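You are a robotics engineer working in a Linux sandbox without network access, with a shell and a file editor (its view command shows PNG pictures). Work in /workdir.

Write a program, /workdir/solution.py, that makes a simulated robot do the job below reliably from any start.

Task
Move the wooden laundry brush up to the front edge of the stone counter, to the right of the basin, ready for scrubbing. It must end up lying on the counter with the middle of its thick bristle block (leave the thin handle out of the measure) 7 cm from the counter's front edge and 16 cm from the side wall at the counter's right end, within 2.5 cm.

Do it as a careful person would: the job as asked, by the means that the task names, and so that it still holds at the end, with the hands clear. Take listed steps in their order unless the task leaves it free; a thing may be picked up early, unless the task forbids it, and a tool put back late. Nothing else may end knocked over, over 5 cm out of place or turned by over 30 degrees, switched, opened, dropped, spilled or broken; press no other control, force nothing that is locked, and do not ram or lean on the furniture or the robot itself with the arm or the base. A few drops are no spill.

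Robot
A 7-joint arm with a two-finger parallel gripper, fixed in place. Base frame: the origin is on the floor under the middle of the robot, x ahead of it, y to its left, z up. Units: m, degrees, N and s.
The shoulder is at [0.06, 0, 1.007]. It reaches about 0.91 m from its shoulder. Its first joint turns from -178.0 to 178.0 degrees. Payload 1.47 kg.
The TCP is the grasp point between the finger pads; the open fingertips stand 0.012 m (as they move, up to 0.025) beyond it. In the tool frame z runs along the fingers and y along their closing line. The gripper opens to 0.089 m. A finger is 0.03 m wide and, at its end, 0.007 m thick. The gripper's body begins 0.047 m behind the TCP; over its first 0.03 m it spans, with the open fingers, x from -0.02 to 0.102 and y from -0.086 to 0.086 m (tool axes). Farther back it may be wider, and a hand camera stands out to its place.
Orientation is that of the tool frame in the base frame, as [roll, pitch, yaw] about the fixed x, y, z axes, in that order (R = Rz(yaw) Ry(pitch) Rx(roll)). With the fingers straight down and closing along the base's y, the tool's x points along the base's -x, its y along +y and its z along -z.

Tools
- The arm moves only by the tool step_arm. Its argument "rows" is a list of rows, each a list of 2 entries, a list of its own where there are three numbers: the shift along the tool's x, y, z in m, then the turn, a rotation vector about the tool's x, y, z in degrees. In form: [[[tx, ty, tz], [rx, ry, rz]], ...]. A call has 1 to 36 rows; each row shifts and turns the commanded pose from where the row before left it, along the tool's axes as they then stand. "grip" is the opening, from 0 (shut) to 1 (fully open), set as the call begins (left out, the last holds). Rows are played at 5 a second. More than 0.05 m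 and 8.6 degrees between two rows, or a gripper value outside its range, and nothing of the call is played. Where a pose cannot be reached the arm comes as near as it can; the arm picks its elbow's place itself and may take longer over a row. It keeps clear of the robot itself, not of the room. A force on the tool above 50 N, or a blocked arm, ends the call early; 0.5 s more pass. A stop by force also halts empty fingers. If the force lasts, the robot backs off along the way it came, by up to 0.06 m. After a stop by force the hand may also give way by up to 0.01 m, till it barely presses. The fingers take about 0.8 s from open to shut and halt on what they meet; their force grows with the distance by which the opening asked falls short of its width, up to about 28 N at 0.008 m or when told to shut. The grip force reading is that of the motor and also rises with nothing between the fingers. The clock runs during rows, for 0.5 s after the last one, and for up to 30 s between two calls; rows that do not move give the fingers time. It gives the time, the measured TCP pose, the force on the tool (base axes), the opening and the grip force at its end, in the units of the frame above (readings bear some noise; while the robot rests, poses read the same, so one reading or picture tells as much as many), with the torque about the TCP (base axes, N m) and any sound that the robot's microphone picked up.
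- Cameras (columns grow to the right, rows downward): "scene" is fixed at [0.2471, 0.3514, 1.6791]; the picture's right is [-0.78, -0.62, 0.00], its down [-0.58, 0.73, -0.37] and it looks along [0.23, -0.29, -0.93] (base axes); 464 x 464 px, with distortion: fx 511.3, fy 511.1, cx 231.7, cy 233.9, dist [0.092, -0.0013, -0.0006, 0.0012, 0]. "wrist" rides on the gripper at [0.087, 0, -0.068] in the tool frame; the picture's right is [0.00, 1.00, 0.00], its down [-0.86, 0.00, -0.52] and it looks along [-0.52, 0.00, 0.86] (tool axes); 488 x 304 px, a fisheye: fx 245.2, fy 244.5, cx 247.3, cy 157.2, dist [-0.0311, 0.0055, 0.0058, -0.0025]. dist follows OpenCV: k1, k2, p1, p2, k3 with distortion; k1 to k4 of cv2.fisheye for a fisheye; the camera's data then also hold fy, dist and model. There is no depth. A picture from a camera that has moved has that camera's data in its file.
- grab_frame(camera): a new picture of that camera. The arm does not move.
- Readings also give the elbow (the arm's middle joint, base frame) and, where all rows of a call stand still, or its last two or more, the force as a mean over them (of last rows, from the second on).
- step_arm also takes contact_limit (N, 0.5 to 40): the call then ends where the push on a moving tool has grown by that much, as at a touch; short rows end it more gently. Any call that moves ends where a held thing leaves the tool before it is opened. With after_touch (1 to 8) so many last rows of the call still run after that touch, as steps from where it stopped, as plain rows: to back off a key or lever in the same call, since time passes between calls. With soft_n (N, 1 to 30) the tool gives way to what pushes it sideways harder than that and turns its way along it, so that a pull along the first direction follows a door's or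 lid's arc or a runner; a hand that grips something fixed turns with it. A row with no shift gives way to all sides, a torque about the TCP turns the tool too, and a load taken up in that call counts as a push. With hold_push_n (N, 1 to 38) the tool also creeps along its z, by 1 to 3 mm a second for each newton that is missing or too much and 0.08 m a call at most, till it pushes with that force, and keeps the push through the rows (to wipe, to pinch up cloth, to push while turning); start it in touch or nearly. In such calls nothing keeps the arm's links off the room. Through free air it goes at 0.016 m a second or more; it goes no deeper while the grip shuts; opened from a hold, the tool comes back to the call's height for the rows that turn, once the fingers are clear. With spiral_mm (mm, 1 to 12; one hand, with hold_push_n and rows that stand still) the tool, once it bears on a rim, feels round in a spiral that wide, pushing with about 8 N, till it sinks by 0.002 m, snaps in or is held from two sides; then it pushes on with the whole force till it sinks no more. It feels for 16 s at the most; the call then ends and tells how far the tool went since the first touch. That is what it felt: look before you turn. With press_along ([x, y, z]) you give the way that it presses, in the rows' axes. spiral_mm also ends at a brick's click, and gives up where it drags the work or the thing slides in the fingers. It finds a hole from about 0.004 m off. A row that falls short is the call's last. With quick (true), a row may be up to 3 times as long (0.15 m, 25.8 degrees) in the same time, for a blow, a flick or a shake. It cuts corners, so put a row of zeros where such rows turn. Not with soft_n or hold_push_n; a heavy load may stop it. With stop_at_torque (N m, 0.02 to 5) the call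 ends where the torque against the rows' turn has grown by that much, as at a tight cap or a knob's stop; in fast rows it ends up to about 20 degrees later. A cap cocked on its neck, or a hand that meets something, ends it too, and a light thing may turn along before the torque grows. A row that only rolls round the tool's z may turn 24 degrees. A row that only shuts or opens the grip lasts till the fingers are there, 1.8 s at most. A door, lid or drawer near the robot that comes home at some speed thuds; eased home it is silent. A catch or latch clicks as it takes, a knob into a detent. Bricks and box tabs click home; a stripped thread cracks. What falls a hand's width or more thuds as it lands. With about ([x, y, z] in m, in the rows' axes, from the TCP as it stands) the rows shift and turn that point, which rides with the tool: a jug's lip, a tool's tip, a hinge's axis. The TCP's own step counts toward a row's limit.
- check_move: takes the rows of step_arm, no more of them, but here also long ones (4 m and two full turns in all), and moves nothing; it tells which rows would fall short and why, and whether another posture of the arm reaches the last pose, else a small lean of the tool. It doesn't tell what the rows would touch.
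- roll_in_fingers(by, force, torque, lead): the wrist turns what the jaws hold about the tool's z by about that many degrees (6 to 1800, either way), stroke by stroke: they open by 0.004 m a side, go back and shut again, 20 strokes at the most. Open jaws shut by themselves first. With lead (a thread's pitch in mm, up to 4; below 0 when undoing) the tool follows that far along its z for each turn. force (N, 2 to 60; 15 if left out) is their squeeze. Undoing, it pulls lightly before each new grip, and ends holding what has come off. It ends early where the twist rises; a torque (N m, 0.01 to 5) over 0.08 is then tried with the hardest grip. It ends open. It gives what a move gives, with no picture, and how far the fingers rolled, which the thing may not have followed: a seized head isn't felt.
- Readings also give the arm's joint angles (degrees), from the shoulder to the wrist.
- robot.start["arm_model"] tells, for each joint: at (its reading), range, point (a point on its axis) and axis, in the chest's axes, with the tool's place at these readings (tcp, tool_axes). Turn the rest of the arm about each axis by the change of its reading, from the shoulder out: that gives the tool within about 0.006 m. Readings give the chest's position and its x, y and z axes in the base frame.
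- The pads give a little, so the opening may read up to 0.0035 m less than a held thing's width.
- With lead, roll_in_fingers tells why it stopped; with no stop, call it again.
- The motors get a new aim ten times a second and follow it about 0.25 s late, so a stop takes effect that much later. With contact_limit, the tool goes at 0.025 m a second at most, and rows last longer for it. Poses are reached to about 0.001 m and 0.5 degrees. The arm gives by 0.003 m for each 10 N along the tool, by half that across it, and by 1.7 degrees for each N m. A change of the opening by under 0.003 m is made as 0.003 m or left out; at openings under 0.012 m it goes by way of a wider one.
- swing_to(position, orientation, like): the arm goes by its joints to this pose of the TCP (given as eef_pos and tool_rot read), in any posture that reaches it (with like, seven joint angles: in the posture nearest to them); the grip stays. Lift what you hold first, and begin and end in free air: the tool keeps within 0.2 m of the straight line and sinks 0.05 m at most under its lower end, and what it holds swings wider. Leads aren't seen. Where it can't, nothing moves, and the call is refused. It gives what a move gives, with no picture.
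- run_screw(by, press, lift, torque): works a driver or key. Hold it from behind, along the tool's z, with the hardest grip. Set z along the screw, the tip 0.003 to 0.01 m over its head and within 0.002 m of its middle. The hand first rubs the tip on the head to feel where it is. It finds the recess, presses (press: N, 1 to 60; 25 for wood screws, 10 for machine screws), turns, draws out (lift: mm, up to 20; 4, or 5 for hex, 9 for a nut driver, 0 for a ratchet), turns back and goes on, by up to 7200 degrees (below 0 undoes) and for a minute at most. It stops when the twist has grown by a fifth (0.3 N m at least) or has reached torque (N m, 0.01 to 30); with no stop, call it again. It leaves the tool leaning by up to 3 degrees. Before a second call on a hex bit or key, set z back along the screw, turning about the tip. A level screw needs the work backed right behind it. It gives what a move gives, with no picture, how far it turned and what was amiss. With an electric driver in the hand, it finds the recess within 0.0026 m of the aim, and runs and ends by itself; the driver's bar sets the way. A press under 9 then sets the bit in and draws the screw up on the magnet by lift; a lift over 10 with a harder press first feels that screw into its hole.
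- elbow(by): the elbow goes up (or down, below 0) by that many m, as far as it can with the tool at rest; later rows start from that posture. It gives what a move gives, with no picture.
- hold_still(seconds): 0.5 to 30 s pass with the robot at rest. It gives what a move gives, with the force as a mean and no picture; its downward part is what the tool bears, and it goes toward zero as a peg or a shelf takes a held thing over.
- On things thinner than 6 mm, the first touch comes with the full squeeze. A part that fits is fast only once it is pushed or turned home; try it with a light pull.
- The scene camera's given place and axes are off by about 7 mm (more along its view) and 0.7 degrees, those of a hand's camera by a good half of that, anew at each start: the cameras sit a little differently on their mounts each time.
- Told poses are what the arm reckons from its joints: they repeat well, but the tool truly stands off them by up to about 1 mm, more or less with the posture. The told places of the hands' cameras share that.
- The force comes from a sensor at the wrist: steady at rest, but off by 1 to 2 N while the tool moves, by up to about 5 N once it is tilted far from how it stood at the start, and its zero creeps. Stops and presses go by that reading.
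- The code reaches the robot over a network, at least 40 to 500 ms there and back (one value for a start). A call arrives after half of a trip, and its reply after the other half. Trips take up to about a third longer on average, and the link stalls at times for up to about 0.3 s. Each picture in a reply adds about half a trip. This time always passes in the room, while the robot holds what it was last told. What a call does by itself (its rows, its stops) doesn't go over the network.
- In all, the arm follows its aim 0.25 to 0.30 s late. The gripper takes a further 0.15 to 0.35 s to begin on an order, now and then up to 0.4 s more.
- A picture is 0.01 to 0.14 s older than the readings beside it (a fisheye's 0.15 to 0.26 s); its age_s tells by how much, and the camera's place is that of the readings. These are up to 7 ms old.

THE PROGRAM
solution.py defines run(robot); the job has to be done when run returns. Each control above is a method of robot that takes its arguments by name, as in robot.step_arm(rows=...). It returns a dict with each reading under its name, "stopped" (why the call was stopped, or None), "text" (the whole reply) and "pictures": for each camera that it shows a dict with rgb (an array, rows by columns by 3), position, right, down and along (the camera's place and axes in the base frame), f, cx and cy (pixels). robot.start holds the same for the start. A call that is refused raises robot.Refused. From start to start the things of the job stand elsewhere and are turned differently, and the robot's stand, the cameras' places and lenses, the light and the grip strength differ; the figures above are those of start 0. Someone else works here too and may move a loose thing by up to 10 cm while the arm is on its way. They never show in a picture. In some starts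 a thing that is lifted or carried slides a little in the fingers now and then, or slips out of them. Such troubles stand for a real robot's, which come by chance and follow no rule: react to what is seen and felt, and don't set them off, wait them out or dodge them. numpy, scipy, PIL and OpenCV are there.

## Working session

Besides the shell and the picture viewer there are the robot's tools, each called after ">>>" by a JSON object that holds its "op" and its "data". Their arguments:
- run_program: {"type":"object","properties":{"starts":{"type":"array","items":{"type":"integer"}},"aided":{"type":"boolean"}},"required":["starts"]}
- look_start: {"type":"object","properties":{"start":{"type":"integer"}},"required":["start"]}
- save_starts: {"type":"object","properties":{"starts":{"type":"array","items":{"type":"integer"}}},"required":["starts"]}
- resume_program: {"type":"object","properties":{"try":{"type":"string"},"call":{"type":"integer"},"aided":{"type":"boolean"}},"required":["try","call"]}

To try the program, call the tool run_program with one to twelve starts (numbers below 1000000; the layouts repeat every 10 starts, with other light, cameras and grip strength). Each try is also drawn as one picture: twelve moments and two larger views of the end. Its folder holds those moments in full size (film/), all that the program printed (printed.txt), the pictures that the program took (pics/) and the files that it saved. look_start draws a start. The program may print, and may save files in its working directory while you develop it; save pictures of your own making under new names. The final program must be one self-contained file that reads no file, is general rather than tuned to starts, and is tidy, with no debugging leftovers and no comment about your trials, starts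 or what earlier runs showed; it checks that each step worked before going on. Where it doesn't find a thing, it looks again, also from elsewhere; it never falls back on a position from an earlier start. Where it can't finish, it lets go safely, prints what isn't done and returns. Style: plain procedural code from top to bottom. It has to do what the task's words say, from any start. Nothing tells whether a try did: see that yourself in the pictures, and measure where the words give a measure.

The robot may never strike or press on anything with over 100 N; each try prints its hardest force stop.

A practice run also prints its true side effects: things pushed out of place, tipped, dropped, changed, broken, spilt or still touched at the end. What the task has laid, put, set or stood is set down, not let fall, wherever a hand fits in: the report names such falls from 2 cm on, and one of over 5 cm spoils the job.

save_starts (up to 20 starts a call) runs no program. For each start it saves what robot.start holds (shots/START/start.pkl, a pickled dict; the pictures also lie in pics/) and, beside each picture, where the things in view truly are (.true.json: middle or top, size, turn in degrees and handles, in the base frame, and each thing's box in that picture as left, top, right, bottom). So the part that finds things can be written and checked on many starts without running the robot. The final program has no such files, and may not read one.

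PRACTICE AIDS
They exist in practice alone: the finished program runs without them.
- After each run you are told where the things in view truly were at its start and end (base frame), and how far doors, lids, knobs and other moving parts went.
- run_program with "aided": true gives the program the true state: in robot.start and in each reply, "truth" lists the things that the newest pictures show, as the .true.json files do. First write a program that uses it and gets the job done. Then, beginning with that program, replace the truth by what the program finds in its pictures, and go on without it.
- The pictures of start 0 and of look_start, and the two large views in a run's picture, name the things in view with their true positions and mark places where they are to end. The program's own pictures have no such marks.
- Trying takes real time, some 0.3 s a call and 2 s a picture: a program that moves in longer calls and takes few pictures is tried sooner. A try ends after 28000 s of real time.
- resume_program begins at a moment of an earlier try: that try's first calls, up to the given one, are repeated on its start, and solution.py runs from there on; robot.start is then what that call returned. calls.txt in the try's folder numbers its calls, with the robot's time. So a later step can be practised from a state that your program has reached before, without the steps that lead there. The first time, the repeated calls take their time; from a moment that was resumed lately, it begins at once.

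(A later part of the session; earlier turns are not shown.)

```bash
cd /workdir; cat > dev/common.py <<'E'
import pickle,numpy as np,cv2,json,glob,os
def load(i):
    d=pickle.load(open(f'/workdir/shots/{i}/start.pkl','rb'))
    T={}
    for c in ('scene','wrist'):
        for t in json.load(open(f'/workdir/shots/{i}/pics/000_{c}.true.json'))['things']: T[t['name']]=t
    return d,T
def cframe(T):
    c=T['stone counter'];a=np.radians(c['yaw'])
    u=np.array([np.cos(a),np.sin(a)]);v=np.array([-u[1],u[0]])
    o=np.array(c['centre'][:2])+1.475*u-0.4*v
    return o,u,v
def project(p,P):
    Q=(np.asarray(P,float)-p['position'])@np.array([p['right'],p['down'],p['along']]).T
    k=p['dist'];x,y,z=Q[...,0],Q[...,1],Q[...,2]
    if p['model']=='fisheye':
        r=np.hypot(x,y)+1e-12;t=np.arctan2(r,z);t2=t*t
        s=t*(1+t2*(k[0]+t2*(k[1]+t2*(k[2]+t2*k[3]))))/r
        a,b=x*s,y*s; ok=t<1.15
    else:
        ok=z>0.05;z=np.maximum(z,0.05);x=x/z;y=y/z;r2=x*x+y*y;ok&=r2<1
        s=1+r2*(k[0]+r2*(k[1]+r2*k[4]))
        a=x*s+2*k[2]*x*y+k[3]*(r2+2*x*x);b=y*s+k[2]*(r2+2*y*y)+2*k[3]*x*y
    return np.stack([np.where(ok,a*p['f']+p['cx'],-99),np.where(ok,b*p['fy']+p['cy'],-99)],-1)
def ray(p,px):
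    K=np.array([[p['f'],0,p['cx']],[0,p['fy'],p['cy']],[0,0,1]]);px=np.asarray(px,float).reshape(-1,1,2)
    n=(cv2.fisheye.undistortPoints(px,K,np.array(p['dist'],float)) if p['model']=='fisheye' else cv2.undistortPoints(px,K,np.array(p['dist'],float))).reshape(-1,2)
    d=np.c_[n,np.ones(len(n))]@np.array([p['right'],p['down'],p['along']])
    return d/np.linalg.norm(d,axis=1,keepdims=True)
def ortho(p,o,u,v,z,ur=(-0.6,0.2),vr=(-0.25,0.65),res=0.002):
    U,V=np.meshgrid(np.arange(ur[0],ur[1],res),np.arange(vr[1],vr[0],-res))
    P=np.dstack([o[0]+U*u[0]+V*v[0],o[1]+U*u[1]+V*v[1],U*0+z])
    m=project(p,P).astype(np.float32)
    return cv2.remap(p['rgb'],m[...,0],m[...,1],cv2.INTER_LINEAR)
E
python3 -c "
import sys;sys.path.insert(0,'dev')
from common import *
A={}
for i in range(60):
    d,T=load(i)
    if 'stone counter' not in T: print(i,'nocounter');continue
    o,u,v=cframe(T);f=lambda p:np.round([(np.array(p[:2])-o)@u,(np.array(p[:2])-o)@v,p[2]],3)
    print(i,'base',f([0,0,0])[:2],T['stone counter']['yaw'],'tcp',f(d['eef_pos']),'elb',f(d['elbow']),'brush',f(T['wooden laundry brush']['centre'])[:2] if 'wooden laundry brush' in T else None,'cam',f(d['pictures']['scene']['position']))
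    for n,t in T.items(): A.setdefault(n,[]).append((f(t['centre']),t.get('size'),t.get('foot_top_z')))
for n,l in A.items(): print(n,len(l),l[0],np.ptp([x[0] for x in l],axis=0))
"

```

```text
0 base [-0.4  -0.34] -45.0 tcp [-0.145 -0.043  1.05 ] elb [-0.23  -0.454  1.226] brush [-0.192  0.258] cam [-0.474  0.084  1.679]
1 base [-0.399 -0.289] -45.0 tcp [-0.305  0.163  1.072] elb [-0.355 -0.26   1.304] brush [-0.163  0.336] cam [-0.137 -0.044  1.751]
2 base [-0.499 -0.34 ] -45.0 tcp [-0.564  0.19   1.14 ] elb [-0.475 -0.214  1.292] brush [-0.129  0.249] cam [-0.156 -0.091  1.779]
3 base [-0.5   -0.289] -45.0 tcp [-0.252  0.082  1.084] elb [-0.324 -0.331  1.259] brush [-0.151  0.256] cam [-0.259  0.16   1.722]
4 base [-0.45 -0.34] -45.0 tcp [-0.233  0.033  1.066] elb [-0.304 -0.385  1.272] brush [-0.116  0.3  ] cam [-0.272  0.089  2.098]
5 base [-0.45 -0.29] -45.0 tcp [-0.469  0.219  1.078] elb [-0.414 -0.204  1.301] brush [-0.169  0.252] cam [-0.239 -0.028  1.763]
6 base [-0.45 -0.24] 0.0 tcp [-0.258  0.173  1.116] elb [-0.387 -0.23   1.304] brush [-0.158  0.331] cam [-0.14   0.166  1.757]
7 base [-0.45 -0.29] -45.0 tcp [-0.292  0.121  1.054] elb [-0.344 -0.302  1.293] brush [-0.218  0.254] cam [-0.349  0.315  2.045]
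8 base [-0.45 -0.24] 0.0 tcp [-0.174 -0.078  1.104] elb [-0.476 -0.364  1.264] brush [-0.109  0.326] cam [-0.338 -0.108  1.712]
9 base [-0.45 -0.24] -90.0 tcp [-0.373  0.129  1.105] elb [-0.679 -0.098  1.179] brush [-0.209  0.299] cam [-0.188  0.297  1.722]
10 base [-0.4  -0.34] -45.0 tcp [-0.128 -0.17   1.135] elb [-0.521 -0.254  1.252] brush [-0.192  0.258] cam [-0.333  0.042  1.723]
11 base [-0.399 -0.289] -45.0 tcp [-0.129 -0.118  1.14 ] elb [-0.516 -0.12   1.224] brush [-0.163  0.336] cam [-0.174  0.355  1.72 ]
12 base [-0.499 -0.34 ] -45.0 tcp [-0.039 -0.216  1.06 ] elb [-0.458 -0.296  1.305] brush [-0.129  0.249] cam [-0.237  0.202  1.737]
13 base [-0.5   -0.289] -45.0 tcp [-0.139  0.005  1.052] elb [-0.315 -0.377  1.234] brush [-0.151  0.256] cam [-0.346  0.259  2.053]
14 base [-0.45 -0.34] -45.0 tcp [-0.139 -0.101  1.107] elb [-0.304 -0.468  1.227] brush [-0.116  0.3  ] cam [-0.16   0.348  1.708]
15 base [-0.45 -0.29] -45.0 tcp [-0.473  0.222  1.139] elb [-0.415 -0.19   1.299] brush [-0.168  0.253] cam [-0.295 -0.054  1.761]
16 base [-0.45 -0.24] 0.0 tcp [-0.172  0.036  1.073] elb [-0.437 -0.298  1.295] brush [-0.158  0.331] cam [-0.56   0.249  2.037]
17 base [-0.45 -0.29] -45.0 tcp [-0.543  0.132  1.086] elb [-0.4   -0.27   1.304] brush [-0.218  0.254] cam [-0.329  0.139  1.776]
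18 base [-0.45 -0.24] 0.0 tcp [-0.086 -0.096  1.082] elb [-0.41  -0.367  1.275] brush [-0.109  0.326] cam [-0.336  0.145  1.744]
19 base [-0.45 -0.24] -90.0 tcp [-0.5    0.148  1.119] elb [-0.268 -0.183  1.243] brush [-0.209  0.299] cam [-0.17   0.246  1.755]
20 base [-0.4  -0.34] -45.0 tcp [-0.582  0.133  1.112] elb [-0.387 -0.241  1.298] brush [-0.191  0.257] cam [-0.294 -0.025  1.798]
21 base [-0.399 -0.289] -45.0 tcp [-0.499  0.108  1.132] elb [-0.344 -0.281  1.302] brush [-0.163  0.336] cam [-0.206 -0.151  1.768]
22 base [-0.499 -0.34 ] -45.0 tcp [-0.268  0.016  1.047] elb [-0.309 -0.405  1.242] brush [-0.129  0.249] cam [-0.176 -0.011  1.726]
23 base [-0.5   -0.289] -45.0 tcp [-0.175 -0.07   1.123] elb [-0.567 -0.068  1.218] brush [-0.151  0.256] cam [-0.26   0.314  1.686]
24 base [-0.45 -0.34] -45.0 tcp [-0.181  0.038  1.111] elb [-0.286 -0.364  1.27 ] brush [-0.116  0.3  ] cam [-0.253  0.208  1.738]
25 base [-0.45 -0.29] -45.0 tcp [-0.088 -0.174  1.049] elb [-0.513 -0.205  1.282] brush [-0.169  0.252] cam [-0.128  0.308  1.692]
26 base [-0.45 -0.24] 0.0 tcp [-0.429  0.175  1.126] elb [-0.39  -0.243  1.305] brush [-0.158  0.331] cam [-0.128 -0.03   1.766]
27 base [-0.45 -0.29] -45.0 tcp [-0.155 -0.073  1.115] elb [-0.51  -0.011  1.156] brush [-0.218  0.254] cam [-0.334  0.174  1.716]
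28 base [-0.45 -0.24] 0.0 tcp [-0.158 -0.108  1.137] elb [-0.462 -0.375  1.262] brush [-0.109  0.326] cam [-0.217  0.147  1.762]
29 base [-0.45 -0.24] -90.0 tcp [-0.489  0.185  1.097] elb [-0.273 -0.166  1.246] brush [-0.209  0.299] cam [-0.17   0.112  1.769]
30 base [-0.4  -0.34] -45.0 tcp [-0.114 -0.072  1.067] elb [-0.184 -0.466  1.181] brush [-0.191  0.257] cam [-1.910e-01 -1.000e-03  1.728e+00]
31 base [-0.399 -0.289] -45.0 tcp [-0.113 -0.146  1.071] elb [-0.516 -0.086  1.201] brush [-0.163  0.336] cam [-0.206  0.374  1.713]
32 base [-0.499 -0.34 ] -45.0 tcp [-0.283  0.056  1.053] elb [-0.321 -0.367  1.262] brush [-0.129  0.249] cam [-0.189 -0.082  1.714]
33 base [-0.5   -0.289] -45.0 tcp [-0.077 -0.215  1.146] elb [-0.491 -0.255  1.303] brush [-0.151  0.256] cam [-0.156  0.335  1.699]
34 base [-0.45 -0.34] -45.0 tcp [-0.128 -0.06   1.09 ] elb [-0.529 -0.137  1.227] brush [-0.116  0.3  ] cam [-0.18   0.292  1.725]
35 base [-0.45 -0.29] -45.0 tcp [-0.314  0.223  1.086] elb [-0.397 -0.195  1.3  ] brush [-0.169  0.252] cam [-0.144  0.102  1.727]
36 base [-0.45 -0.24] 0.0 tcp [-0.345  0.161  1.09 ] elb [-0.393 -0.261  1.304] brush [-0.158  0.331] cam [-0.174  0.352  1.728]
37 base [-0.45 -0.29] -45.0 tcp [-0.294  0.069  1.1  ] elb [-0.332 -0.349  1.277] brush [-0.218  0.254] cam [-0.406  0.176  1.703]
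38 base [-0.45 -0.24] 0.0 tcp [-0.067 -0.164  1.144] elb [-0.381 -0.408  1.252] brush [-0.109  0.326] cam [-0.424 -0.025  1.719]
39 base [-0.45 -0.24] -90.0 tcp [-0.397  0.207  1.062] elb [-0.252 -0.185  1.23 ] brush [-0.209  0.299] cam [-0.235  0.298  1.729]
40 base [-0.4  -0.34] -45.0 tcp [-0.263  0.174  1.061] elb [-0.347 -0.244  1.3  ] brush [-0.192  0.258] cam [-0.196  0.119  1.729]
41 base [-0.4  -0.29] -45.0 tcp [-0.548  0.189  1.069] elb [-0.378 -0.202  1.301] brush [-0.163  0.334] cam [-0.19   0.289  1.797]
42 base [-0.499 -0.34 ] -45.0 tcp [-0.189 -0.148  1.127] elb [-0.569 -0.104  1.204] brush [-0.129  0.249] cam [-0.227  0.253  1.708]
43 base [-0.5   -0.289] -45.0 tcp [-0.531  0.145  1.054] elb [-0.453 -0.275  1.303] brush [-0.151  0.256] cam [-0.158  0.1    1.78 ]
44 base [-0.45 -0.34] -45.0 tcp [-0.556  0.044  1.095] elb [-0.387 -0.346  1.3  ] brush [-0.116  0.3  ] cam [-0.383 -0.041  1.815]
45 base [-0.45 -0.29] -45.0 tcp [-0.534  0.19   1.109] elb [-0.416 -0.217  1.303] brush [-0.169  0.252] cam [-0.238 -0.024  1.781]
46 base [-0.45 -0.24] 0.0 tcp [-0.246  0.069  1.048] elb [-0.427 -0.318  1.292] brush [-0.158  0.331] cam [-0.242  0.148  1.758]
47 base [-0.45 -0.29] -45.0 tcp [-0.34   0.159  1.057] elb [-0.397 -0.263  1.304] brush [-0.218  0.254] cam [-0.173 -0.219  1.668]
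48 base [-0.45 -0.24] 0.0 tcp [-0.523  0.241  1.098] elb [-0.41  -0.168  1.295] brush [-0.109  0.326] cam [-0.17  -0.011  1.812]
49 base [-0.45 -0.24] -90.0 tcp [-0.44   0.178  1.135] elb [-0.652 -0.147  1.223] brush [-0.209  0.299] cam [-0.251 -0.131  1.735]
50 base [-0.4  -0.34] -45.0 tcp [-0.246  0.171  1.149] elb [-0.339 -0.231  1.297] brush [-0.192  0.258] cam [-0.121  0.178  2.072]
51 base [-0.399 -0.289] -45.0 tcp [-0.132 -0.002  1.119] elb [-0.237 -0.392  1.238] brush [-0.163  0.336] cam [-0.226  0.277  2.099]
52 base [-0.499 -0.34 ] -45.0 tcp [-0.332  0.01   1.112] elb [-0.364 -0.404  1.269] brush [-0.129  0.249] cam [-0.232  0.32   1.694]
53 base [-0.5   -0.289] -45.0 tcp [-0.128 -0.11   1.081] elb [-0.544 -0.09   1.245] brush [-0.151  0.256] cam [-0.186  0.351  1.676]
54 base [-0.45 -0.34] -45.0 tcp [-0.105 -0.153  1.133] elb [-0.509 -0.163  1.253] brush [-0.116  0.3  ] cam [-0.276  0.348  1.699]
55 base [-0.45 -0.29] -45.0 tcp [-0.319  0.186  1.142] elb [-0.402 -0.223  1.304] brush [-0.169  0.252] cam [-0.151  0.084  1.73 ]
56 base [-0.45 -0.24] 0.0 tcp [-0.188  0.178  1.14 ] elb [-0.369 -0.197  1.301] brush [-0.158  0.331] cam [-0.464  0.145  1.707]
57 base [-0.45 -0.29] -45.0 tcp [-0.449  0.244  1.077] elb [-0.413 -0.181  1.297] brush [-0.218  0.254] cam [-0.231  0.035  1.75 ]
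58 base [-0.45 -0.24] 0.0 tcp [-0.429  0.249  1.093] elb [-0.395 -0.174  1.297] brush [-0.109  0.326] cam [-0.407  0.226  1.769]
59 base [-0.45 -0.24] -90.0 tcp [-0.137 -0.038  1.134] elb [-0.524 -0.191  1.295] brush [-0.209  0.299] cam [-0.326  0.218  1.731]
wooden laundry brush 60 (array([-0.192,  0.258,  0.852]), [0.16, 0.034, 0.034], [0.835, 0.869]) [0.109 0.087 0.   ]
stone counter 60 (array([-1.475,  0.4  ,  0.837]), [2.95, 0.8, 0.099], [0.788, 0.887]) [0. 0. 0.]
bathroom door thumb turn 3 (array([ 0.213, -0.158,  0.954]), None, None) [0.    0.001 0.   ]
sliding bathroom door 7 (array([0.197, 0.191, 1.034]), None, None) [0.001 0.001 0.   ]
pink face wash bottle lid 33 (array([-0.297,  0.433,  0.955]), None, None) [0.083 0.001 0.   ]
pink face wash bottle 35 (array([-0.318,  0.416,  0.888]), [0.05, 0.034, 0.107], [0.835, 0.942]) [0.083 0.001 0.   ]
big detergent jug 37 (array([-0.609,  0.084,  0.952]), [0.19, 0.088, 0.234], [0.835, 1.069]) [0.001 0.001 0.   ]
comb 14 (array([-0.145,  0.429,  1.199]), [0.09, 0.03, 0.009], [1.195, 1.204]) [0.001 0.001 0.   ]
toothbrush 25 (array([-0.233,  0.463,  0.929]), [0.19, 0.012, 0.016], [0.841, 1.018]) [0.082 0.001 0.   ]
tooth glass 27 (array([-0.337,  0.472,  0.883]), [0.066, 0.063, 0.095], [0.835, 0.93]) [0.165 0.005 0.   ]
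dry shampoo can 13 (array([-0.125,  0.469,  0.96 ]), [0.052, 0.052, 0.25], [0.835, 1.085]) [0.083 0.001 0.   ]
basin tap lever 26 (array([-0.518,  0.446,  0.941]), None, None) [0.002 0.001 0.   ]
striped scarf 29 (array([-0.48 ,  0.273,  0.742]), None, None) [0.001 0.    0.   ]
small wash bowl 29 (array([-0.478,  0.266,  0.747]), [0.28, 0.273, 0.114], [0.69, 0.804]) [0.002 0.002 0.   ]
dosing cap 26 (array([-0.456,  0.457,  0.864]), [0.056, 0.053, 0.057], [0.835, 0.892]) [0.083 0.001 0.   ]
detergent jug cap 17 (array([-0.638,  0.087,  1.076]), [0.064, 0.064, 0.04], [1.056, 1.096]) [0. 0. 0.]
spray can cap 9 (array([-0.807,  0.133,  0.968]), [0.049, 0.047, 0.042], [0.947, 0.989]) [0.001 0.001 0.   ]
face mist nozzle 6 (array([-0.807,  0.133,  0.964]), None, None) [0.001 0.001 0.   ]
spray can 12 (array([-0.807,  0.133,  0.895]), [0.049, 0.049, 0.119], [0.835, 0.954]) [0.001 0.001 0.   ]
spare key 17 (array([-0.012,  0.235,  1.291]), [0.032, 0.006, 0.084], [1.249, 1.332]) [0.002 0.001 0.   ]
dry shampoo nozzle 3 (array([-0.073,  0.468,  1.094]), None, None) [0.018 0.    0.   ]
silicone face scrubber 19 (array([-0.012,  0.125,  1.309]), [0.048, 0.012, 0.127], [1.246, 1.372]) [0.001 0.001 0.   ]
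tissue 26 (array([-0.057,  0.061,  1.344]), None, None) [0.001 0.001 0.   ]
hanging tissue pack 9 (array([-0.052,  0.061,  1.568]), [0.225, 0.101, 0.345], [1.395, 1.741]) [0.    0.001 0.   ]
```

```bash
cd /workdir; cat > solution.py <<'E'
import pickle
import numpy as np
from scipy.spatial.transform import Rotation

def pose_of(r):
    return np.array(r["eef_pos"]), Rotation.from_euler("xyz", r["tool_rot"], degrees=True)

def down(yaw):
    return Rotation.from_euler("xyz", [180, 0, 180 + np.degrees(yaw)], degrees=True)

def move(robot, r, pos, rot, step=0.03, settle=2, **kw):
    p0, r0 = pose_of(r)
    turn = (r0.inv() * rot).as_rotvec()
    n = int(max(1, np.ceil(np.linalg.norm(pos - p0) / step), np.ceil(np.degrees(np.linalg.norm(turn)) / 8)))
    rows = []
    for i in range(n):
        now = r0 * Rotation.from_rotvec(turn * i / n)
        rows.append([now.inv().apply((pos - p0) / n).tolist(), np.degrees(turn / n).tolist()])
    rows += [[[0, 0, 0], [0, 0, 0]]] * settle
    r = robot.step_arm(rows=rows, **kw)
    print(np.round(pos, 3), r["eef_pos"], r["tool_rot"], r["stopped"], r["ft_force"], r["grip_width"], r["finger_force"], r["elbow"], r["joint angles"], list(r["pictures"]))
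    return r

def run(robot):
    r = robot.start
    T = {t["name"]: t for t in r["truth"]}
    c = T["stone counter"]; a = np.radians(c["yaw"])
    u = np.array([np.cos(a), np.sin(a), 0]); v = np.array([-u[1], u[0], 0]); z = np.array([0, 0, 1.0])
    o = np.array([*c["centre"][:2], 0]) + 1.475 * u - 0.4 * v
    P = lambda x, y, h: o + x * u + y * v + h * z
    log = [r]
    p, rot = pose_of(r)
    pu, pv = (p - o) @ u, (p - o) @ v
    if pu < -0.3:
        r = move(robot, r, P(pu, pv, 1.15), rot)
    p, rot = pose_of(r)
    r = move(robot, r, P(-0.28, pv, p[2]), rot)
    r = robot.elbow(by=0.2); print(r["text"])
    for x, y, h, t in [(-0.28, 0.12, 1.10, 0), (-0.28, 0.22, 1.05, 0), (-0.18, 0.15, 1.05, 0), (-0.16, 0.04, 1.0, 0), (-0.26, 0.04, 1.0, 0)]:
        r = move(robot, r, P(x, y, h), down(a + t)); log.append(r)
    b = T["wooden laundry brush"]
    for t in r["truth"]:
        if t["name"] == "wooden laundry brush": b = t
    by = np.radians(b["yaw"]); d = np.array([np.cos(by), np.sin(by), 0])
    g = np.array(b["centre"]) - 0.022 * d
    r = move(robot, r, g + 0.15 * z, down(by)); log.append(r)
    r = move(robot, r, g + 0.06 * z, down(by), grip=0.75); log.append(r)
    for t in r["truth"]:
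        if t["name"] == "wooden laundry brush": print(t, b)
    r = move(robot, r, g + 0.006 * z, down(by), step=0.01, contact_limit=10); log.append(r)
    r = robot.step_arm(rows=[[[0, 0, 0], [0, 0, 0]]], grip=0); print(r["text"]); log.append(r)
    r = move(robot, r, g + 0.021 * z, down(by), step=0.01); log.append(r)
    r = move(robot, r, P(-0.16, 0.07, g[2] + 0.021), down(a), step=0.02); log.append(r)
    r = move(robot, r, P(-0.16, 0.07, g[2] - 0.002), down(a), step=0.003, contact_limit=4); log.append(r); print(r["text"])
    r = robot.step_arm(rows=[[[0, 0, 0], [0, 0, 0]]], grip=0.75); print(r["text"]); log.append(r)
    r = move(robot, r, P(-0.16, 0.07, g[2] + 0.15), down(a), step=0.02); log.append(r)
    pickle.dump(log, open("log.pkl", "wb"))
E
```

```text
(no output)
```

>>> {"op": "run_program", "data": {"starts": [0,1], "aided": true}}

```text
start 0: the program ran to its end; ended at 35 s after 16 calls; force stops 0; side effects: none; picture: runs/005_start0/film.png
truly, at the start (base frame, m): wooden laundry brush middle [0.57, 0.275, 0.852], turned -35.0 degrees; stone counter middle [-0.237, 1.283, 0.837], turned -45.0 degrees; bathroom door thumb turn middle [0.562, -0.305, 0.954], turned to 90.0 degrees (shut 0.0, open 90.0); sliding bathroom door middle [0.797, -0.047, 1.034], slid to 0.658 (shut 0.0, open 0.658)
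truly, at the end (base frame, m): wooden laundry brush middle [0.648, 0.223, 0.852], turned -34.0 degrees; stone counter middle [-0.237, 1.283, 0.837], turned -45.0 degrees; dry shampoo can middle [0.757, 0.386, 0.96], turned 65.0 degrees; pink face wash bottle middle [0.583, 0.485, 0.888], turned -95.0 degrees; tooth glass middle [0.666, 0.477, 0.883], turned -45.0 degrees
truly, parts that move: bathroom door thumb turn turns from 0 (shut) to 90 (open) degrees: 90 at the start, 90 to 90 on the way, 90 at the end; sliding bathroom door slides from 0 (shut) to 658 (open) mm: 658 at the start, 658 to 658 on the way, 658 at the end; pink face wash bottle lid turns from 0 (shut) to 150 (open) degrees: 118 at the start, 118 to 118 on the way, 118 at the end
': -35.0, 'tilt': 0, 'foot_top_z': [0.835, 0.869]}
[0.552 0.288 0.858] [0.5522, 0.2883, 0.8579] [180.0, 0.3, 145.3] None [0.2, 0.0, 0.1] 0.0668 0.1 [0.1981, 0.1081, 1.2481] [41.9, 26.1, -13.1, 101.5, 6.9, 53.1, -119.3] []
clock: 23.2
eef_pos: [0.5527, 0.2879, 0.8583]
tool_rot: [179.8, 0.0, 145.0]
ft_force: [0.6, -0.4, 0.7]
mean force: [0.09, -0.37, 0.71]
moment: [0.04, 0.02, 0.0]
grip_width: 0.0
finger_force: 21.1
joint angles: [41.6, 26.1, -13.0, 101.3, 7.2, 53.2, -119.4]
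elbow: [0.1989, 0.107, 1.248]
joints allow a turn about the tool's z of: [320.0, -60.0]
chest position: [0.0, 0.0001, 1.007]
chest axes: [[1.0, 0.0, 0.0], [0.0, 1.0, 0.0], [0.0, 0.0, 1.0]]
[0.552 0.288 0.873] [0.5515, 0.2886, 0.8728] [-179.6, -0.2, 144.9] None [0.2, 0.1, -0.2] 0.0 21.9 [0.1959, 0.1049, 1.25] [41.6, 25.2, -13.0, 100.0, 6.7, 55.9, -118.9] []
[0.46  0.12  0.873] [0.4595, 0.1191, 0.8727] [179.8, 0.0, 135.2] None [-0.1, 0.1, 0.2] 0.0 21.2 [0.1, 0.0079, 1.3019] [35.4, -2.5, -18.8, 136.5, -1.1, 45.8, -117.8] []
[0.46 0.12 0.85] [0.4601, 0.1201, 0.8584] [179.8, 0.0, 135.2] stopped in row 7: the force on the tool changed by as much as was asked; the commanded pose now lies on the row's line, as far along as the tool got [0.4, -0.1, 0.7] 0.0 21.6 [0.108, 0.0131, 1.3008] [35.3, -0.6, -18.6, 137.2, -0.2, 43.3, -118.4] []
clock: 29.9
eef_pos: [0.4601, 0.1201, 0.8584]
tool_rot: [179.8, 0.0, 135.2]
ft_force: [0.4, -0.1, 0.7]
moment: [0.01, 0.07, 0.0]
grip_width: 0.0
finger_force: 21.6
joint angles: [35.3, -0.6, -18.6, 137.2, -0.2, 43.3, -118.4]
elbow: [0.108, 0.0131, 1.3008]
joints allow a turn about the tool's z of: [290.0, -50.0]
chest position: [0.0, 0.0001, 1.007]
chest axes: [[1.0, 0.0, 0.0], [0.0, 1.0, 0.0], [0.0, 0.0, 1.0]]
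stopped in row 7: the force on the tool changed by as much as was asked; the commanded pose now lies on the row's line, as far along as the tool got
clock: 31.7
eef_pos: [0.4596, 0.1199, 0.8582]
tool_rot: [179.8, 0.0, 134.9]
ft_force: [0.1, 0.1, 0.0]
mean force: [0.29, 0.09, 0.16]
moment: [-0.01, 0.02, 0.0]
grip_width: 0.0664
finger_force: 0.1
joint angles: [35.3, -0.8, -18.6, 137.4, -0.2, 43.1, -118.0]
elbow: [0.107, 0.013, 1.301]
joints allow a turn about the tool's z of: [290.0, -50.0]
chest position: [0.0, 0.0001, 1.007]
chest axes: [[1.0, 0.0, 0.0], [0.0, 1.0, 0.0], [0.0, 0.0, 1.0]]
[0.46  0.12  1.002] [0.4594, 0.1202, 1.0026] [-180.0, 0.1, 134.8] None [0.4, -0.1, -0.3] 0.0664 0.0 [0.06, -0.0182, 1.304] [34.5, -11.8, -16.4, 123.1, -3.7, 68.3, -115.0] []

start 1: the program ran to its end; ended at 34 s after 17 calls; force stops 0; side effects: none; picture: runs/005_start1/film.png
truly, at the start (base frame, m): wooden laundry brush middle [0.609, 0.275, 0.852], turned -35.0 degrees; stone counter middle [-0.273, 1.248, 0.837], turned -45.0 degrees; pink face wash bottle lid middle [0.583, 0.438, 0.955], turned to 118.0 degrees (shut 0.0, open 150.0); pink face wash bottle middle [0.556, 0.441, 0.888], turned -95.0 degrees; big detergent jug middle [0.116, 0.412, 0.952], turned -52.0 degrees; comb middle [0.688, 0.328, 1.199], turned 60.0 degrees; toothbrush middle [0.65, 0.414, 0.929], turned -47.0 degrees; tooth glass middle [0.639, 0.433, 0.883], turned -45.0 degrees; tooth glass middle [0.583, 0.494, 0.883], turned -45.0 degrees; dry shampoo can middle [0.73, 0.342, 0.96], turned 65.0 degrees; basin tap lever middle [0.436, 0.604, 0.941], turned to -0.0 degrees (shut 0.0, open 28.0); striped scarf middle [0.341, 0.455, 0.742], its own corners [[0.318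, 0.528, 0.731], [0.3, 0.51, 0.748], [0.297, 0.514, 0.701], [0.295, 0.511, 0.696]], 7% lying open; small wash bowl middle [0.337, 0.448, 0.747], turned -45.0 degrees; dosing cap middle [0.488, 0.568, 0.864], turned -45.0 degrees
truly, at the end (base frame, m): wooden laundry brush middle [0.44, 0.069, 0.852], turned -45.0 degrees; stone counter middle [-0.273, 1.248, 0.837], turned -45.0 degrees; pink face wash bottle lid middle [0.583, 0.438, 0.955], turned to 118.0 degrees (shut 0.0, open 150.0); pink face wash bottle middle [0.556, 0.441, 0.888], turned -95.0 degrees; dry shampoo can middle [0.73, 0.342, 0.96], turned 65.0 degrees; toothbrush middle [0.65, 0.414, 0.929], turned -47.0 degrees; comb middle [0.688, 0.328, 1.199], turned 60.0 degrees; big detergent jug middle [0.116, 0.412, 0.952], turned -52.0 degrees; tooth glass middle [0.639, 0.433, 0.883], turned -45.0 degrees
truly, parts that move: pink face wash bottle lid turns from 0 (shut) to 150 (open) degrees: 118 at the start, 118 to 118 on the way, 118 at the end; basin tap lever turns from 0 (shut) to 28 (open) degrees: -0 at the start, -0 to -0 on the way, -0 at the end
.869]}
[0.591 0.288 0.858] [0.5912, 0.2873, 0.8582] [-179.9, 0.2, 145.2] None [0.0, -0.1, 0.0] 0.0667 0.0 [0.2339, 0.097, 1.228] [29.6, 31.9, -1.5, 91.4, 0.7, 56.7, -117.2] []
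clock: 23.8
eef_pos: [0.5915, 0.2874, 0.8597]
tool_rot: [-180.0, 0.2, 145.2]
ft_force: [0.4, 0.1, 2.4]
mean force: [-0.09, -0.09, 1.42]
moment: [-0.08, -0.07, -0.03]
grip_width: 0.0336
finger_force: 27.7
joint angles: [29.6, 31.8, -1.5, 91.4, 0.7, 56.8, -117.2]
elbow: [0.2329, 0.097, 1.2281]
joints allow a turn about the tool's z of: [320.0, -80.0]
chest position: [-0.0001, 0.0001, 1.007]
chest axes: [[1.0, 0.0, 0.0], [0.0, 1.0, 0.0], [0.0, 0.0, 1.0]]
[0.591 0.288 0.873] [0.5904, 0.288, 0.8711] [180.0, 0.2, 144.7] None [0.0, -0.1, -0.5] 0.0336 27.4 [0.23, 0.0961, 1.2322] [29.7, 30.8, -1.4, 90.9, 0.6, 58.3, -116.6] []
[0.424 0.085 0.873] [0.4242, 0.0847, 0.8725] [-179.8, -0.3, 135.3] None [0.0, 0.3, -0.2] 0.034 28.4 [0.0619, -0.006, 1.3049] [20.2, -10.1, -7.2, 144.5, -1.6, 45.9, -121.1] []
[0.424 0.085 0.85 ] [0.4245, 0.0852, 0.8725] [-179.8, -0.3, 135.4] stopped in row 3: the force on the tool changed by as much as was asked; the commanded pose now lies on the row's line, as far along as the tool got [-0.5, 0.2, 0.0] 0.034 28.0 [0.063, -0.0061, 1.3051] [20.3, -10.0, -7.2, 144.4, -1.6, 45.8, -121.0] []
clock: 30.1
eef_pos: [0.4245, 0.0852, 0.8725]
tool_rot: [-179.8, -0.3, 135.4]
ft_force: [-0.5, 0.2, 0.0]
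moment: [-0.04, -0.04, 0.0]
grip_width: 0.034
finger_force: 28.0
joint angles: [20.3, -10.0, -7.2, 144.4, -1.6, 45.8, -121.0]
elbow: [0.063, -0.0061, 1.3051]
joints allow a turn about the tool's z of: [300.0, -60.0]
chest position: [-0.0001, 0.0001, 1.007]
chest axes: [[1.0, 0.0, 0.0], [0.0, 1.0, 0.0], [0.0, 0.0, 1.0]]
stopped in row 3: the force on the tool changed by as much as was asked; the commanded pose now lies on the row's line, as far along as the tool got
clock: 31.5
eef_pos: [0.4246, 0.0852, 0.8725]
tool_rot: [-179.8, -0.3, 134.8]
ft_force: [-0.1, 0.2, 0.0]
mean force: [-0.14, 0.0, 0.07]
moment: [-0.02, -0.03, 0.0]
grip_width: 0.0667
finger_force: 0.0
joint angles: [20.2, -10.0, -7.1, 144.4, -1.6, 45.8, -120.6]
elbow: [0.063, -0.0061, 1.3051]
joints allow a turn about the tool's z of: [300.0, -60.0]
chest position: [-0.0001, 0.0001, 1.007]
chest axes: [[1.0, 0.0, 0.0], [0.0, 1.0, 0.0], [0.0, 0.0, 1.0]]
[0.424 0.085 1.002] [0.4223, 0.0838, 1.0025] [179.7, 0.0, 135.3] None [-0.1, 0.1, 0.0] 0.0672 0.0 [0.0123, -0.024, 1.2999] [20.2, -20.4, -6.4, 131.4, -2.2, 68.7, -120.3] []
```

View /workdir/runs/005_start0/film.png

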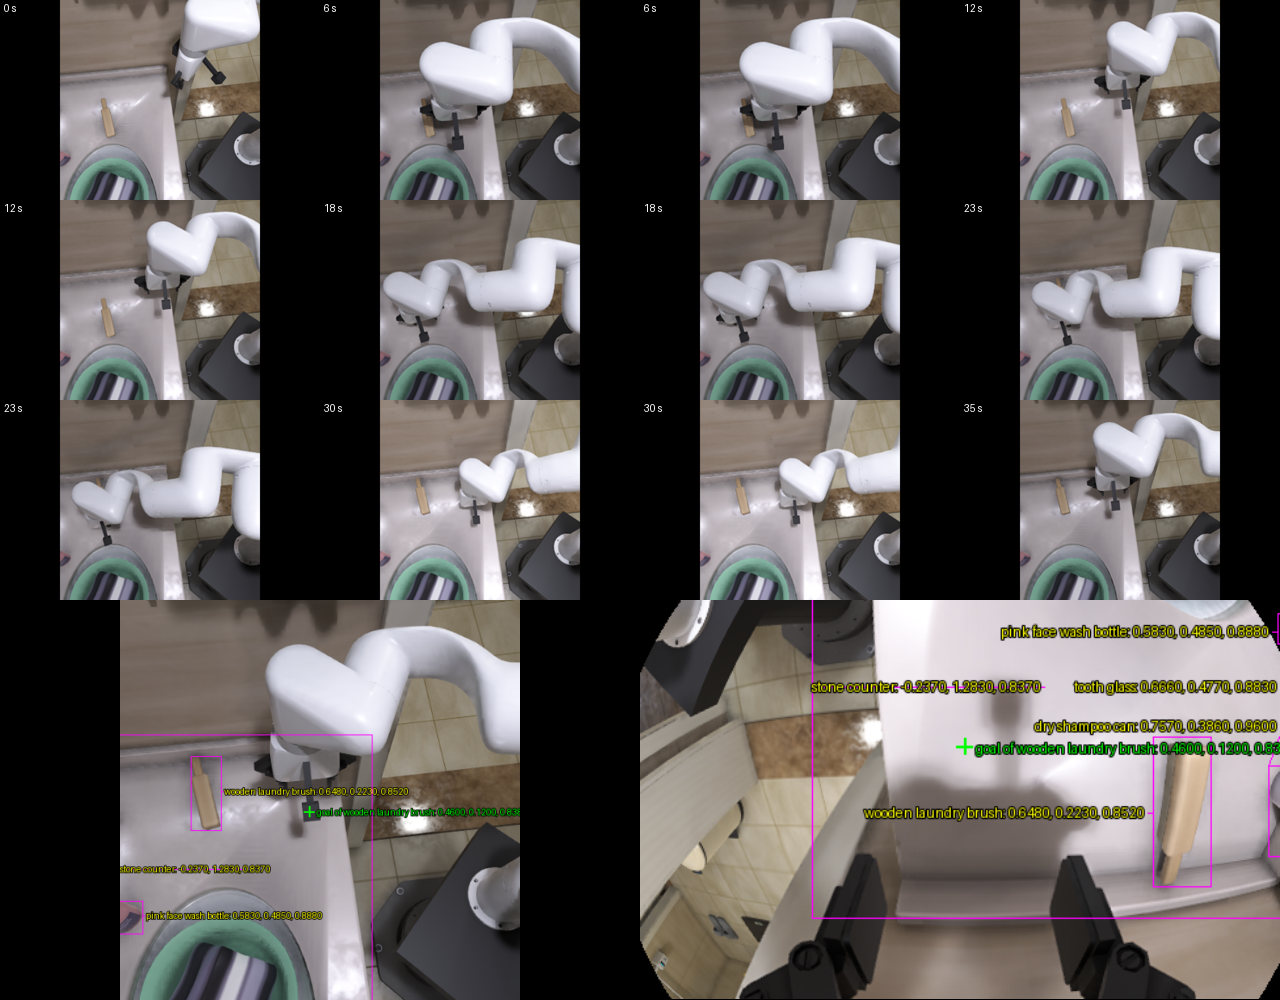

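```bash
cd /workdir; ls runs/005_start0 runs/005_start0/*/; cat runs/005_start0/calls.txt | cut -c1-200; head -c 3500 runs/005_start0/printed.txt
```

```text
runs/005_start0:
calls.txt
film
film.png
log.pkl
pics
printed.txt
solution.py

runs/005_start0/film/:
00_0s.png
01_6s.png
02_6s.png
03_12s.png
04_12s.png
05_18s.png
06_18s.png
07_23s.png
08_23s.png
09_30s.png
10_30s.png
11_35s.png

runs/005_start0/pics/:
000_scene.json
000_scene.png
000_wrist.json
000_wrist.png
1 2.0 s step_arm
2 3.3 s elbow
3 5.7 s step_arm
4 7.6 s step_arm
5 9.7 s step_arm
6 11.8 s step_arm
7 13.7 s step_arm
8 16.4 s step_arm
9 18.2 s step_arm
10 21.5 s step_arm
11 23.2 s step_arm
12 24.7 s step_arm
13 27.8 s step_arm
14 29.9 s step_arm
15 31.7 s step_arm
16 34.4 s step_arm
[0.295 0.125 1.05 ] [0.2951, 0.1246, 1.0499] [-179.8, 0.0, -179.8] None [0.0, 0.0, 0.0] 0.0888 0.0 [0.029, -0.1991, 1.2261] [73.9, -51.3, -29.2, 137.6, -22.5, 90.0, -125.5] []
clock: 3.3
eef_pos: [0.295, 0.1247, 1.0495]
tool_rot: [-179.8, -0.1, -179.8]
ft_force: [0.1, -0.4, -0.1]
moment: [0.06, 0.01, 0.0]
grip_width: 0.0888
finger_force: 0.1
joint angles: [54.1, -45.1, -17.6, 138.5, -12.5, 85.4, -137.6]
elbow: [-0.0281, -0.1488, 1.2489]
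out of reach, approached as far as the arm can: row 1
chest position: [0.0, 0.0001, 1.007]
chest axes: [[1.0, 0.0, 0.0], [0.0, 1.0, 0.0], [0.0, 0.0, 1.0]]
[0.41 0.24 1.1 ] [0.4096, 0.2402, 1.1008] [179.9, 0.0, 134.9] None [0.0, -0.2, -0.1] 0.0888 0.1 [0.0669, -0.0109, 1.3041] [49.6, -10.6, -13.4, 106.1, -2.5, 84.2, -98.2] []
[0.481 0.311 1.05 ] [0.4806, 0.3107, 1.0503] [179.9, 0.0, 134.9] None [0.2, -0.2, -0.2] 0.0888 0.0 [0.132, 0.0641, 1.2891] [48.7, 8.8, -13.5, 92.8, 2.1, 78.6, -100.0] []
[0.502 0.191 1.05 ] [0.5024, 0.1903, 1.0503] [179.9, 0.0, 135.0] None [0.0, -0.2, -0.1] 0.0888 0.2 [0.1091, 0.0221, 1.3002] [41.1, 0.3, -17.9, 102.9, 0.2, 76.7, -111.8] []
[0.438 0.099 1.   ] [0.4383, 0.0983, 1.0002] [180.0, 0.0, 135.0] None [0.2, 0.0, 0.0] 0.0888 0.0 [0.038, -0.039, 1.3009] [36.8, -17.4, -20.0, 128.1, -6.3, 68.4, -115.0] []
[0.368 0.169 1.   ] [0.3678, 0.1695, 0.9998] [-180.0, 0.0, 135.1] None [0.2, 0.0, -0.2] 0.0888 0.1 [0.0109, -0.06, 1.2938] [42.9, -24.8, -12.0, 134.9, -5.4, 69.5, -101.3] []
[0.552 0.288 1.002] [0.5517, 0.2876, 1.0015] [-179.9, -0.3, 144.8] None [0.2, -0.2, -0.2] 0.0888 0.1 [0.177, 0.0859, 1.267] [41.2, 19.2, -13.3, 87.1, 4.7, 74.5, -117.5] []
[0.552 0.288 0.912] [0.552, 0.287, 0.9125] [180.0, 0.3, 145.3] None [-0.1, -0.1, 0.0] 0.0668 0.1 [0.1871, 0.094, 1.259] [40.5, 22.0, -11.8, 97.9, 4.8, 60.5, -118.1] []
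{'name': 'wooden laundry brush', 'centre': [0.648, 0.223, 0.852], 'size': [0.16, 0.034, 0.034], 'yaw': -34.0, 'tilt': 0, 'foot_top_z': [0.835, 0.869]} {'name': 'wooden laundry brush', 'centre': [0.57, 0.275, 0.852], 'size': [0.16, 0.034, 0.034], 'yaw': -35.0, 'tilt': 0, 'foot_top_z': [0.835, 0.869]}
[0.552 0.288 0.858] [0.5522, 0.2883, 0.8579] [180.0, 0.3, 145.3] None [0.2, 0.0, 0.1] 0.0668 0.1 [0.1981, 0.1081, 1.2481] [41.9, 26.1, -13.1, 101.5, 6.9, 53.1, -119.3] []
clock: 23.2
eef_pos: [0.5527, 0.2879, 0.8583]
tool_rot: [179.8, 0.0, 145.0]
ft_force: [0.6, -0.4, 0.7]
mean force: [0.09, -0.37, 0.71]
moment: [0.04, 0.02, 0.0]
grip_width: 0.0
finger_force: 21.1
joint angles: [41.6, 26.1, -13.0, 101.3, 7.2, 53.2, -119.4]
elbow: [0.1989, 0.107, 1.248]
joints allow a turn about the tool's z of: [320.0, -60.0]
chest position: [0.0, 0.0001, 1.007]
chest axes: [[1.0, 0.0, 0.0], [0.0, 1.0, 0.0], [0.0, 0.0, 1.0]]
[0.552 0.288 0.873] [0.5515, 0.2886, 0.8728] [-179.6, -0.2, 144.9] None [0.2, 0.1, -0.2] 0.0 21.9 [0.1959, 0.1049, 1.25] [41.6, 25.2, -13.0, 100.0, 6.7, 55.9, -118.9] []
[0.46  0.12  0.873] [0.4595, 0.1191, 0.8727] [179.8, 0.0, 135.2] None [-0.1, 0.1, 0.2] 0.0 21.2 [0.1, 0.0079, 1.3019] [35.4, -2.5, -18.8, 136.5, -1.1, 45.8, -117.8] []
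[0.46 0.12 0.85] [0.4601, 0.1201, 0.8584] [179.8, 0.0, 135.2] stopped in row 7: the force on the tool changed by as much as was asked; the commanded pose now lies on the row's line, as far along as the tool got [0.4, -0.1, 0.7] 0.0 21.6 [0.108, 0.0131, 1.3008] [35.3, -0.6, -18.6, 137.2, -0.2, 43.3, -118.4] []
clock: 29.9
eef_pos: [0.4601, 0.1201, 0.8584]
tool_rot: [179.8, 0.0, 135.2]
ft_force: [0.4, -0.1, 0.7]
moment: [0.01, 0.07, 0.0]
grip_widt
```

```bash
cd /workdir; python3 - <<'E'
s=open('solution.py').read()
s=s[:s.index('def run(robot)')].replace('    print(np.round(pos, 3), r["eef_pos"], r["tool_rot"], r["stopped"], r["ft_force"], r["grip_width"], r["finger_force"], r["elbow"], r["joint angles"], list(r["pictures"]))\n','    if r["stopped"]: print(np.round(pos, 3), r["eef_pos"], r["stopped"][:40], r["ft_force"], r.get("mean force"))\n')
s+='''
def run(robot):
    r = robot.start
    T = {t["name"]: t for t in r["truth"]}
    c = T["stone counter"]; a = np.radians(c["yaw"])
    u = np.array([np.cos(a), np.sin(a), 0]); v = np.array([-u[1], u[0], 0]); z = np.array([0, 0, 1.0])
    o = np.array([*c["centre"][:2], 0]) + 1.475 * u - 0.4 * v
    P = lambda x, y, h: o + x * u + y * v + h * z
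    log = [("start", r)]
    def shot(name, cam="wrist"):
        s = robot.grab_frame(camera=cam); log.append((name, s))
        for t in s["truth"]: T[t["name"]] = t
    p, rot = pose_of(r)
    pu, pv = (p - o) @ u, (p - o) @ v
    if pu < -0.3:
        r = move(robot, r, P(pu, pv, 1.15), rot)
    p, rot = pose_of(r)
    r = move(robot, r, P(-0.28, pv, p[2]), rot)
    r = robot.elbow(by=0.2)
    for i, (x, y, h, t) in enumerate([(-0.28, 0.12, 1.12, 0), (-0.30, 0.22, 1.0, 0), (-0.17, 0.14, 1.03, 0), (-0.17, 0.03, 0.98, 0)]):
        r = move(robot, r, P(x, y, h), down(a + t)); shot("view%d" % i)
    for k in range(3):
        b = T["wooden laundry brush"]
        by = np.radians(b["yaw"]); d = np.array([np.cos(by), np.sin(by), 0])
        g = np.array(b["centre"]) - 0.022 * d
        r = move(robot, r, g + 0.13 * z, down(by)); shot("high")
        if np.linalg.norm(np.array(T["wooden laundry brush"]["centre"]) - b["centre"]) > 0.004: continue
        r = move(robot, r, g + 0.06 * z, down(by), grip=0.75); shot("low")
        if np.linalg.norm(np.array(T["wooden laundry brush"]["centre"]) - b["centre"]) < 0.004: break
    r = move(robot, r, g + 0.008 * z, down(by), step=0.01, contact_limit=10); shot("around")
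    r = robot.step_arm(rows=[[[0, 0, 0], [0, 0, 0]]], grip=0)
    r = move(robot, r, g + 0.023 * z, down(by), step=0.01); shot("lifted"); print(r["grip_width"], r["mean force"])
    r = move(robot, r, P(-0.16, 0.07, g[2] + 0.023), down(a), step=0.02); shot("carried"); print(r["grip_width"], r["mean force"])
    for k in range(4):
        r = move(robot, r, P(-0.16, 0.07, g[2] - 0.002), down(a), step=0.003, contact_limit=6)
        r = robot.hold_still(seconds=0.5); print(r["eef_pos"], r["ft_force"], r.get("mean force"))
        if r["eef_pos"][2] < g[2] + 0.011: break
    r = robot.step_arm(rows=[[[0, 0, 0], [0, 0, 0]]], grip=0.75)
    r = move(robot, r, P(-0.16, 0.07, g[2] + 0.13), down(a), step=0.02); shot("end"); shot("endscene", "scene")
    pickle.dump(log, open("log.pkl", "wb"))
'''
open('solution.py','w').write(s)
E
```

```text
(no output)
```

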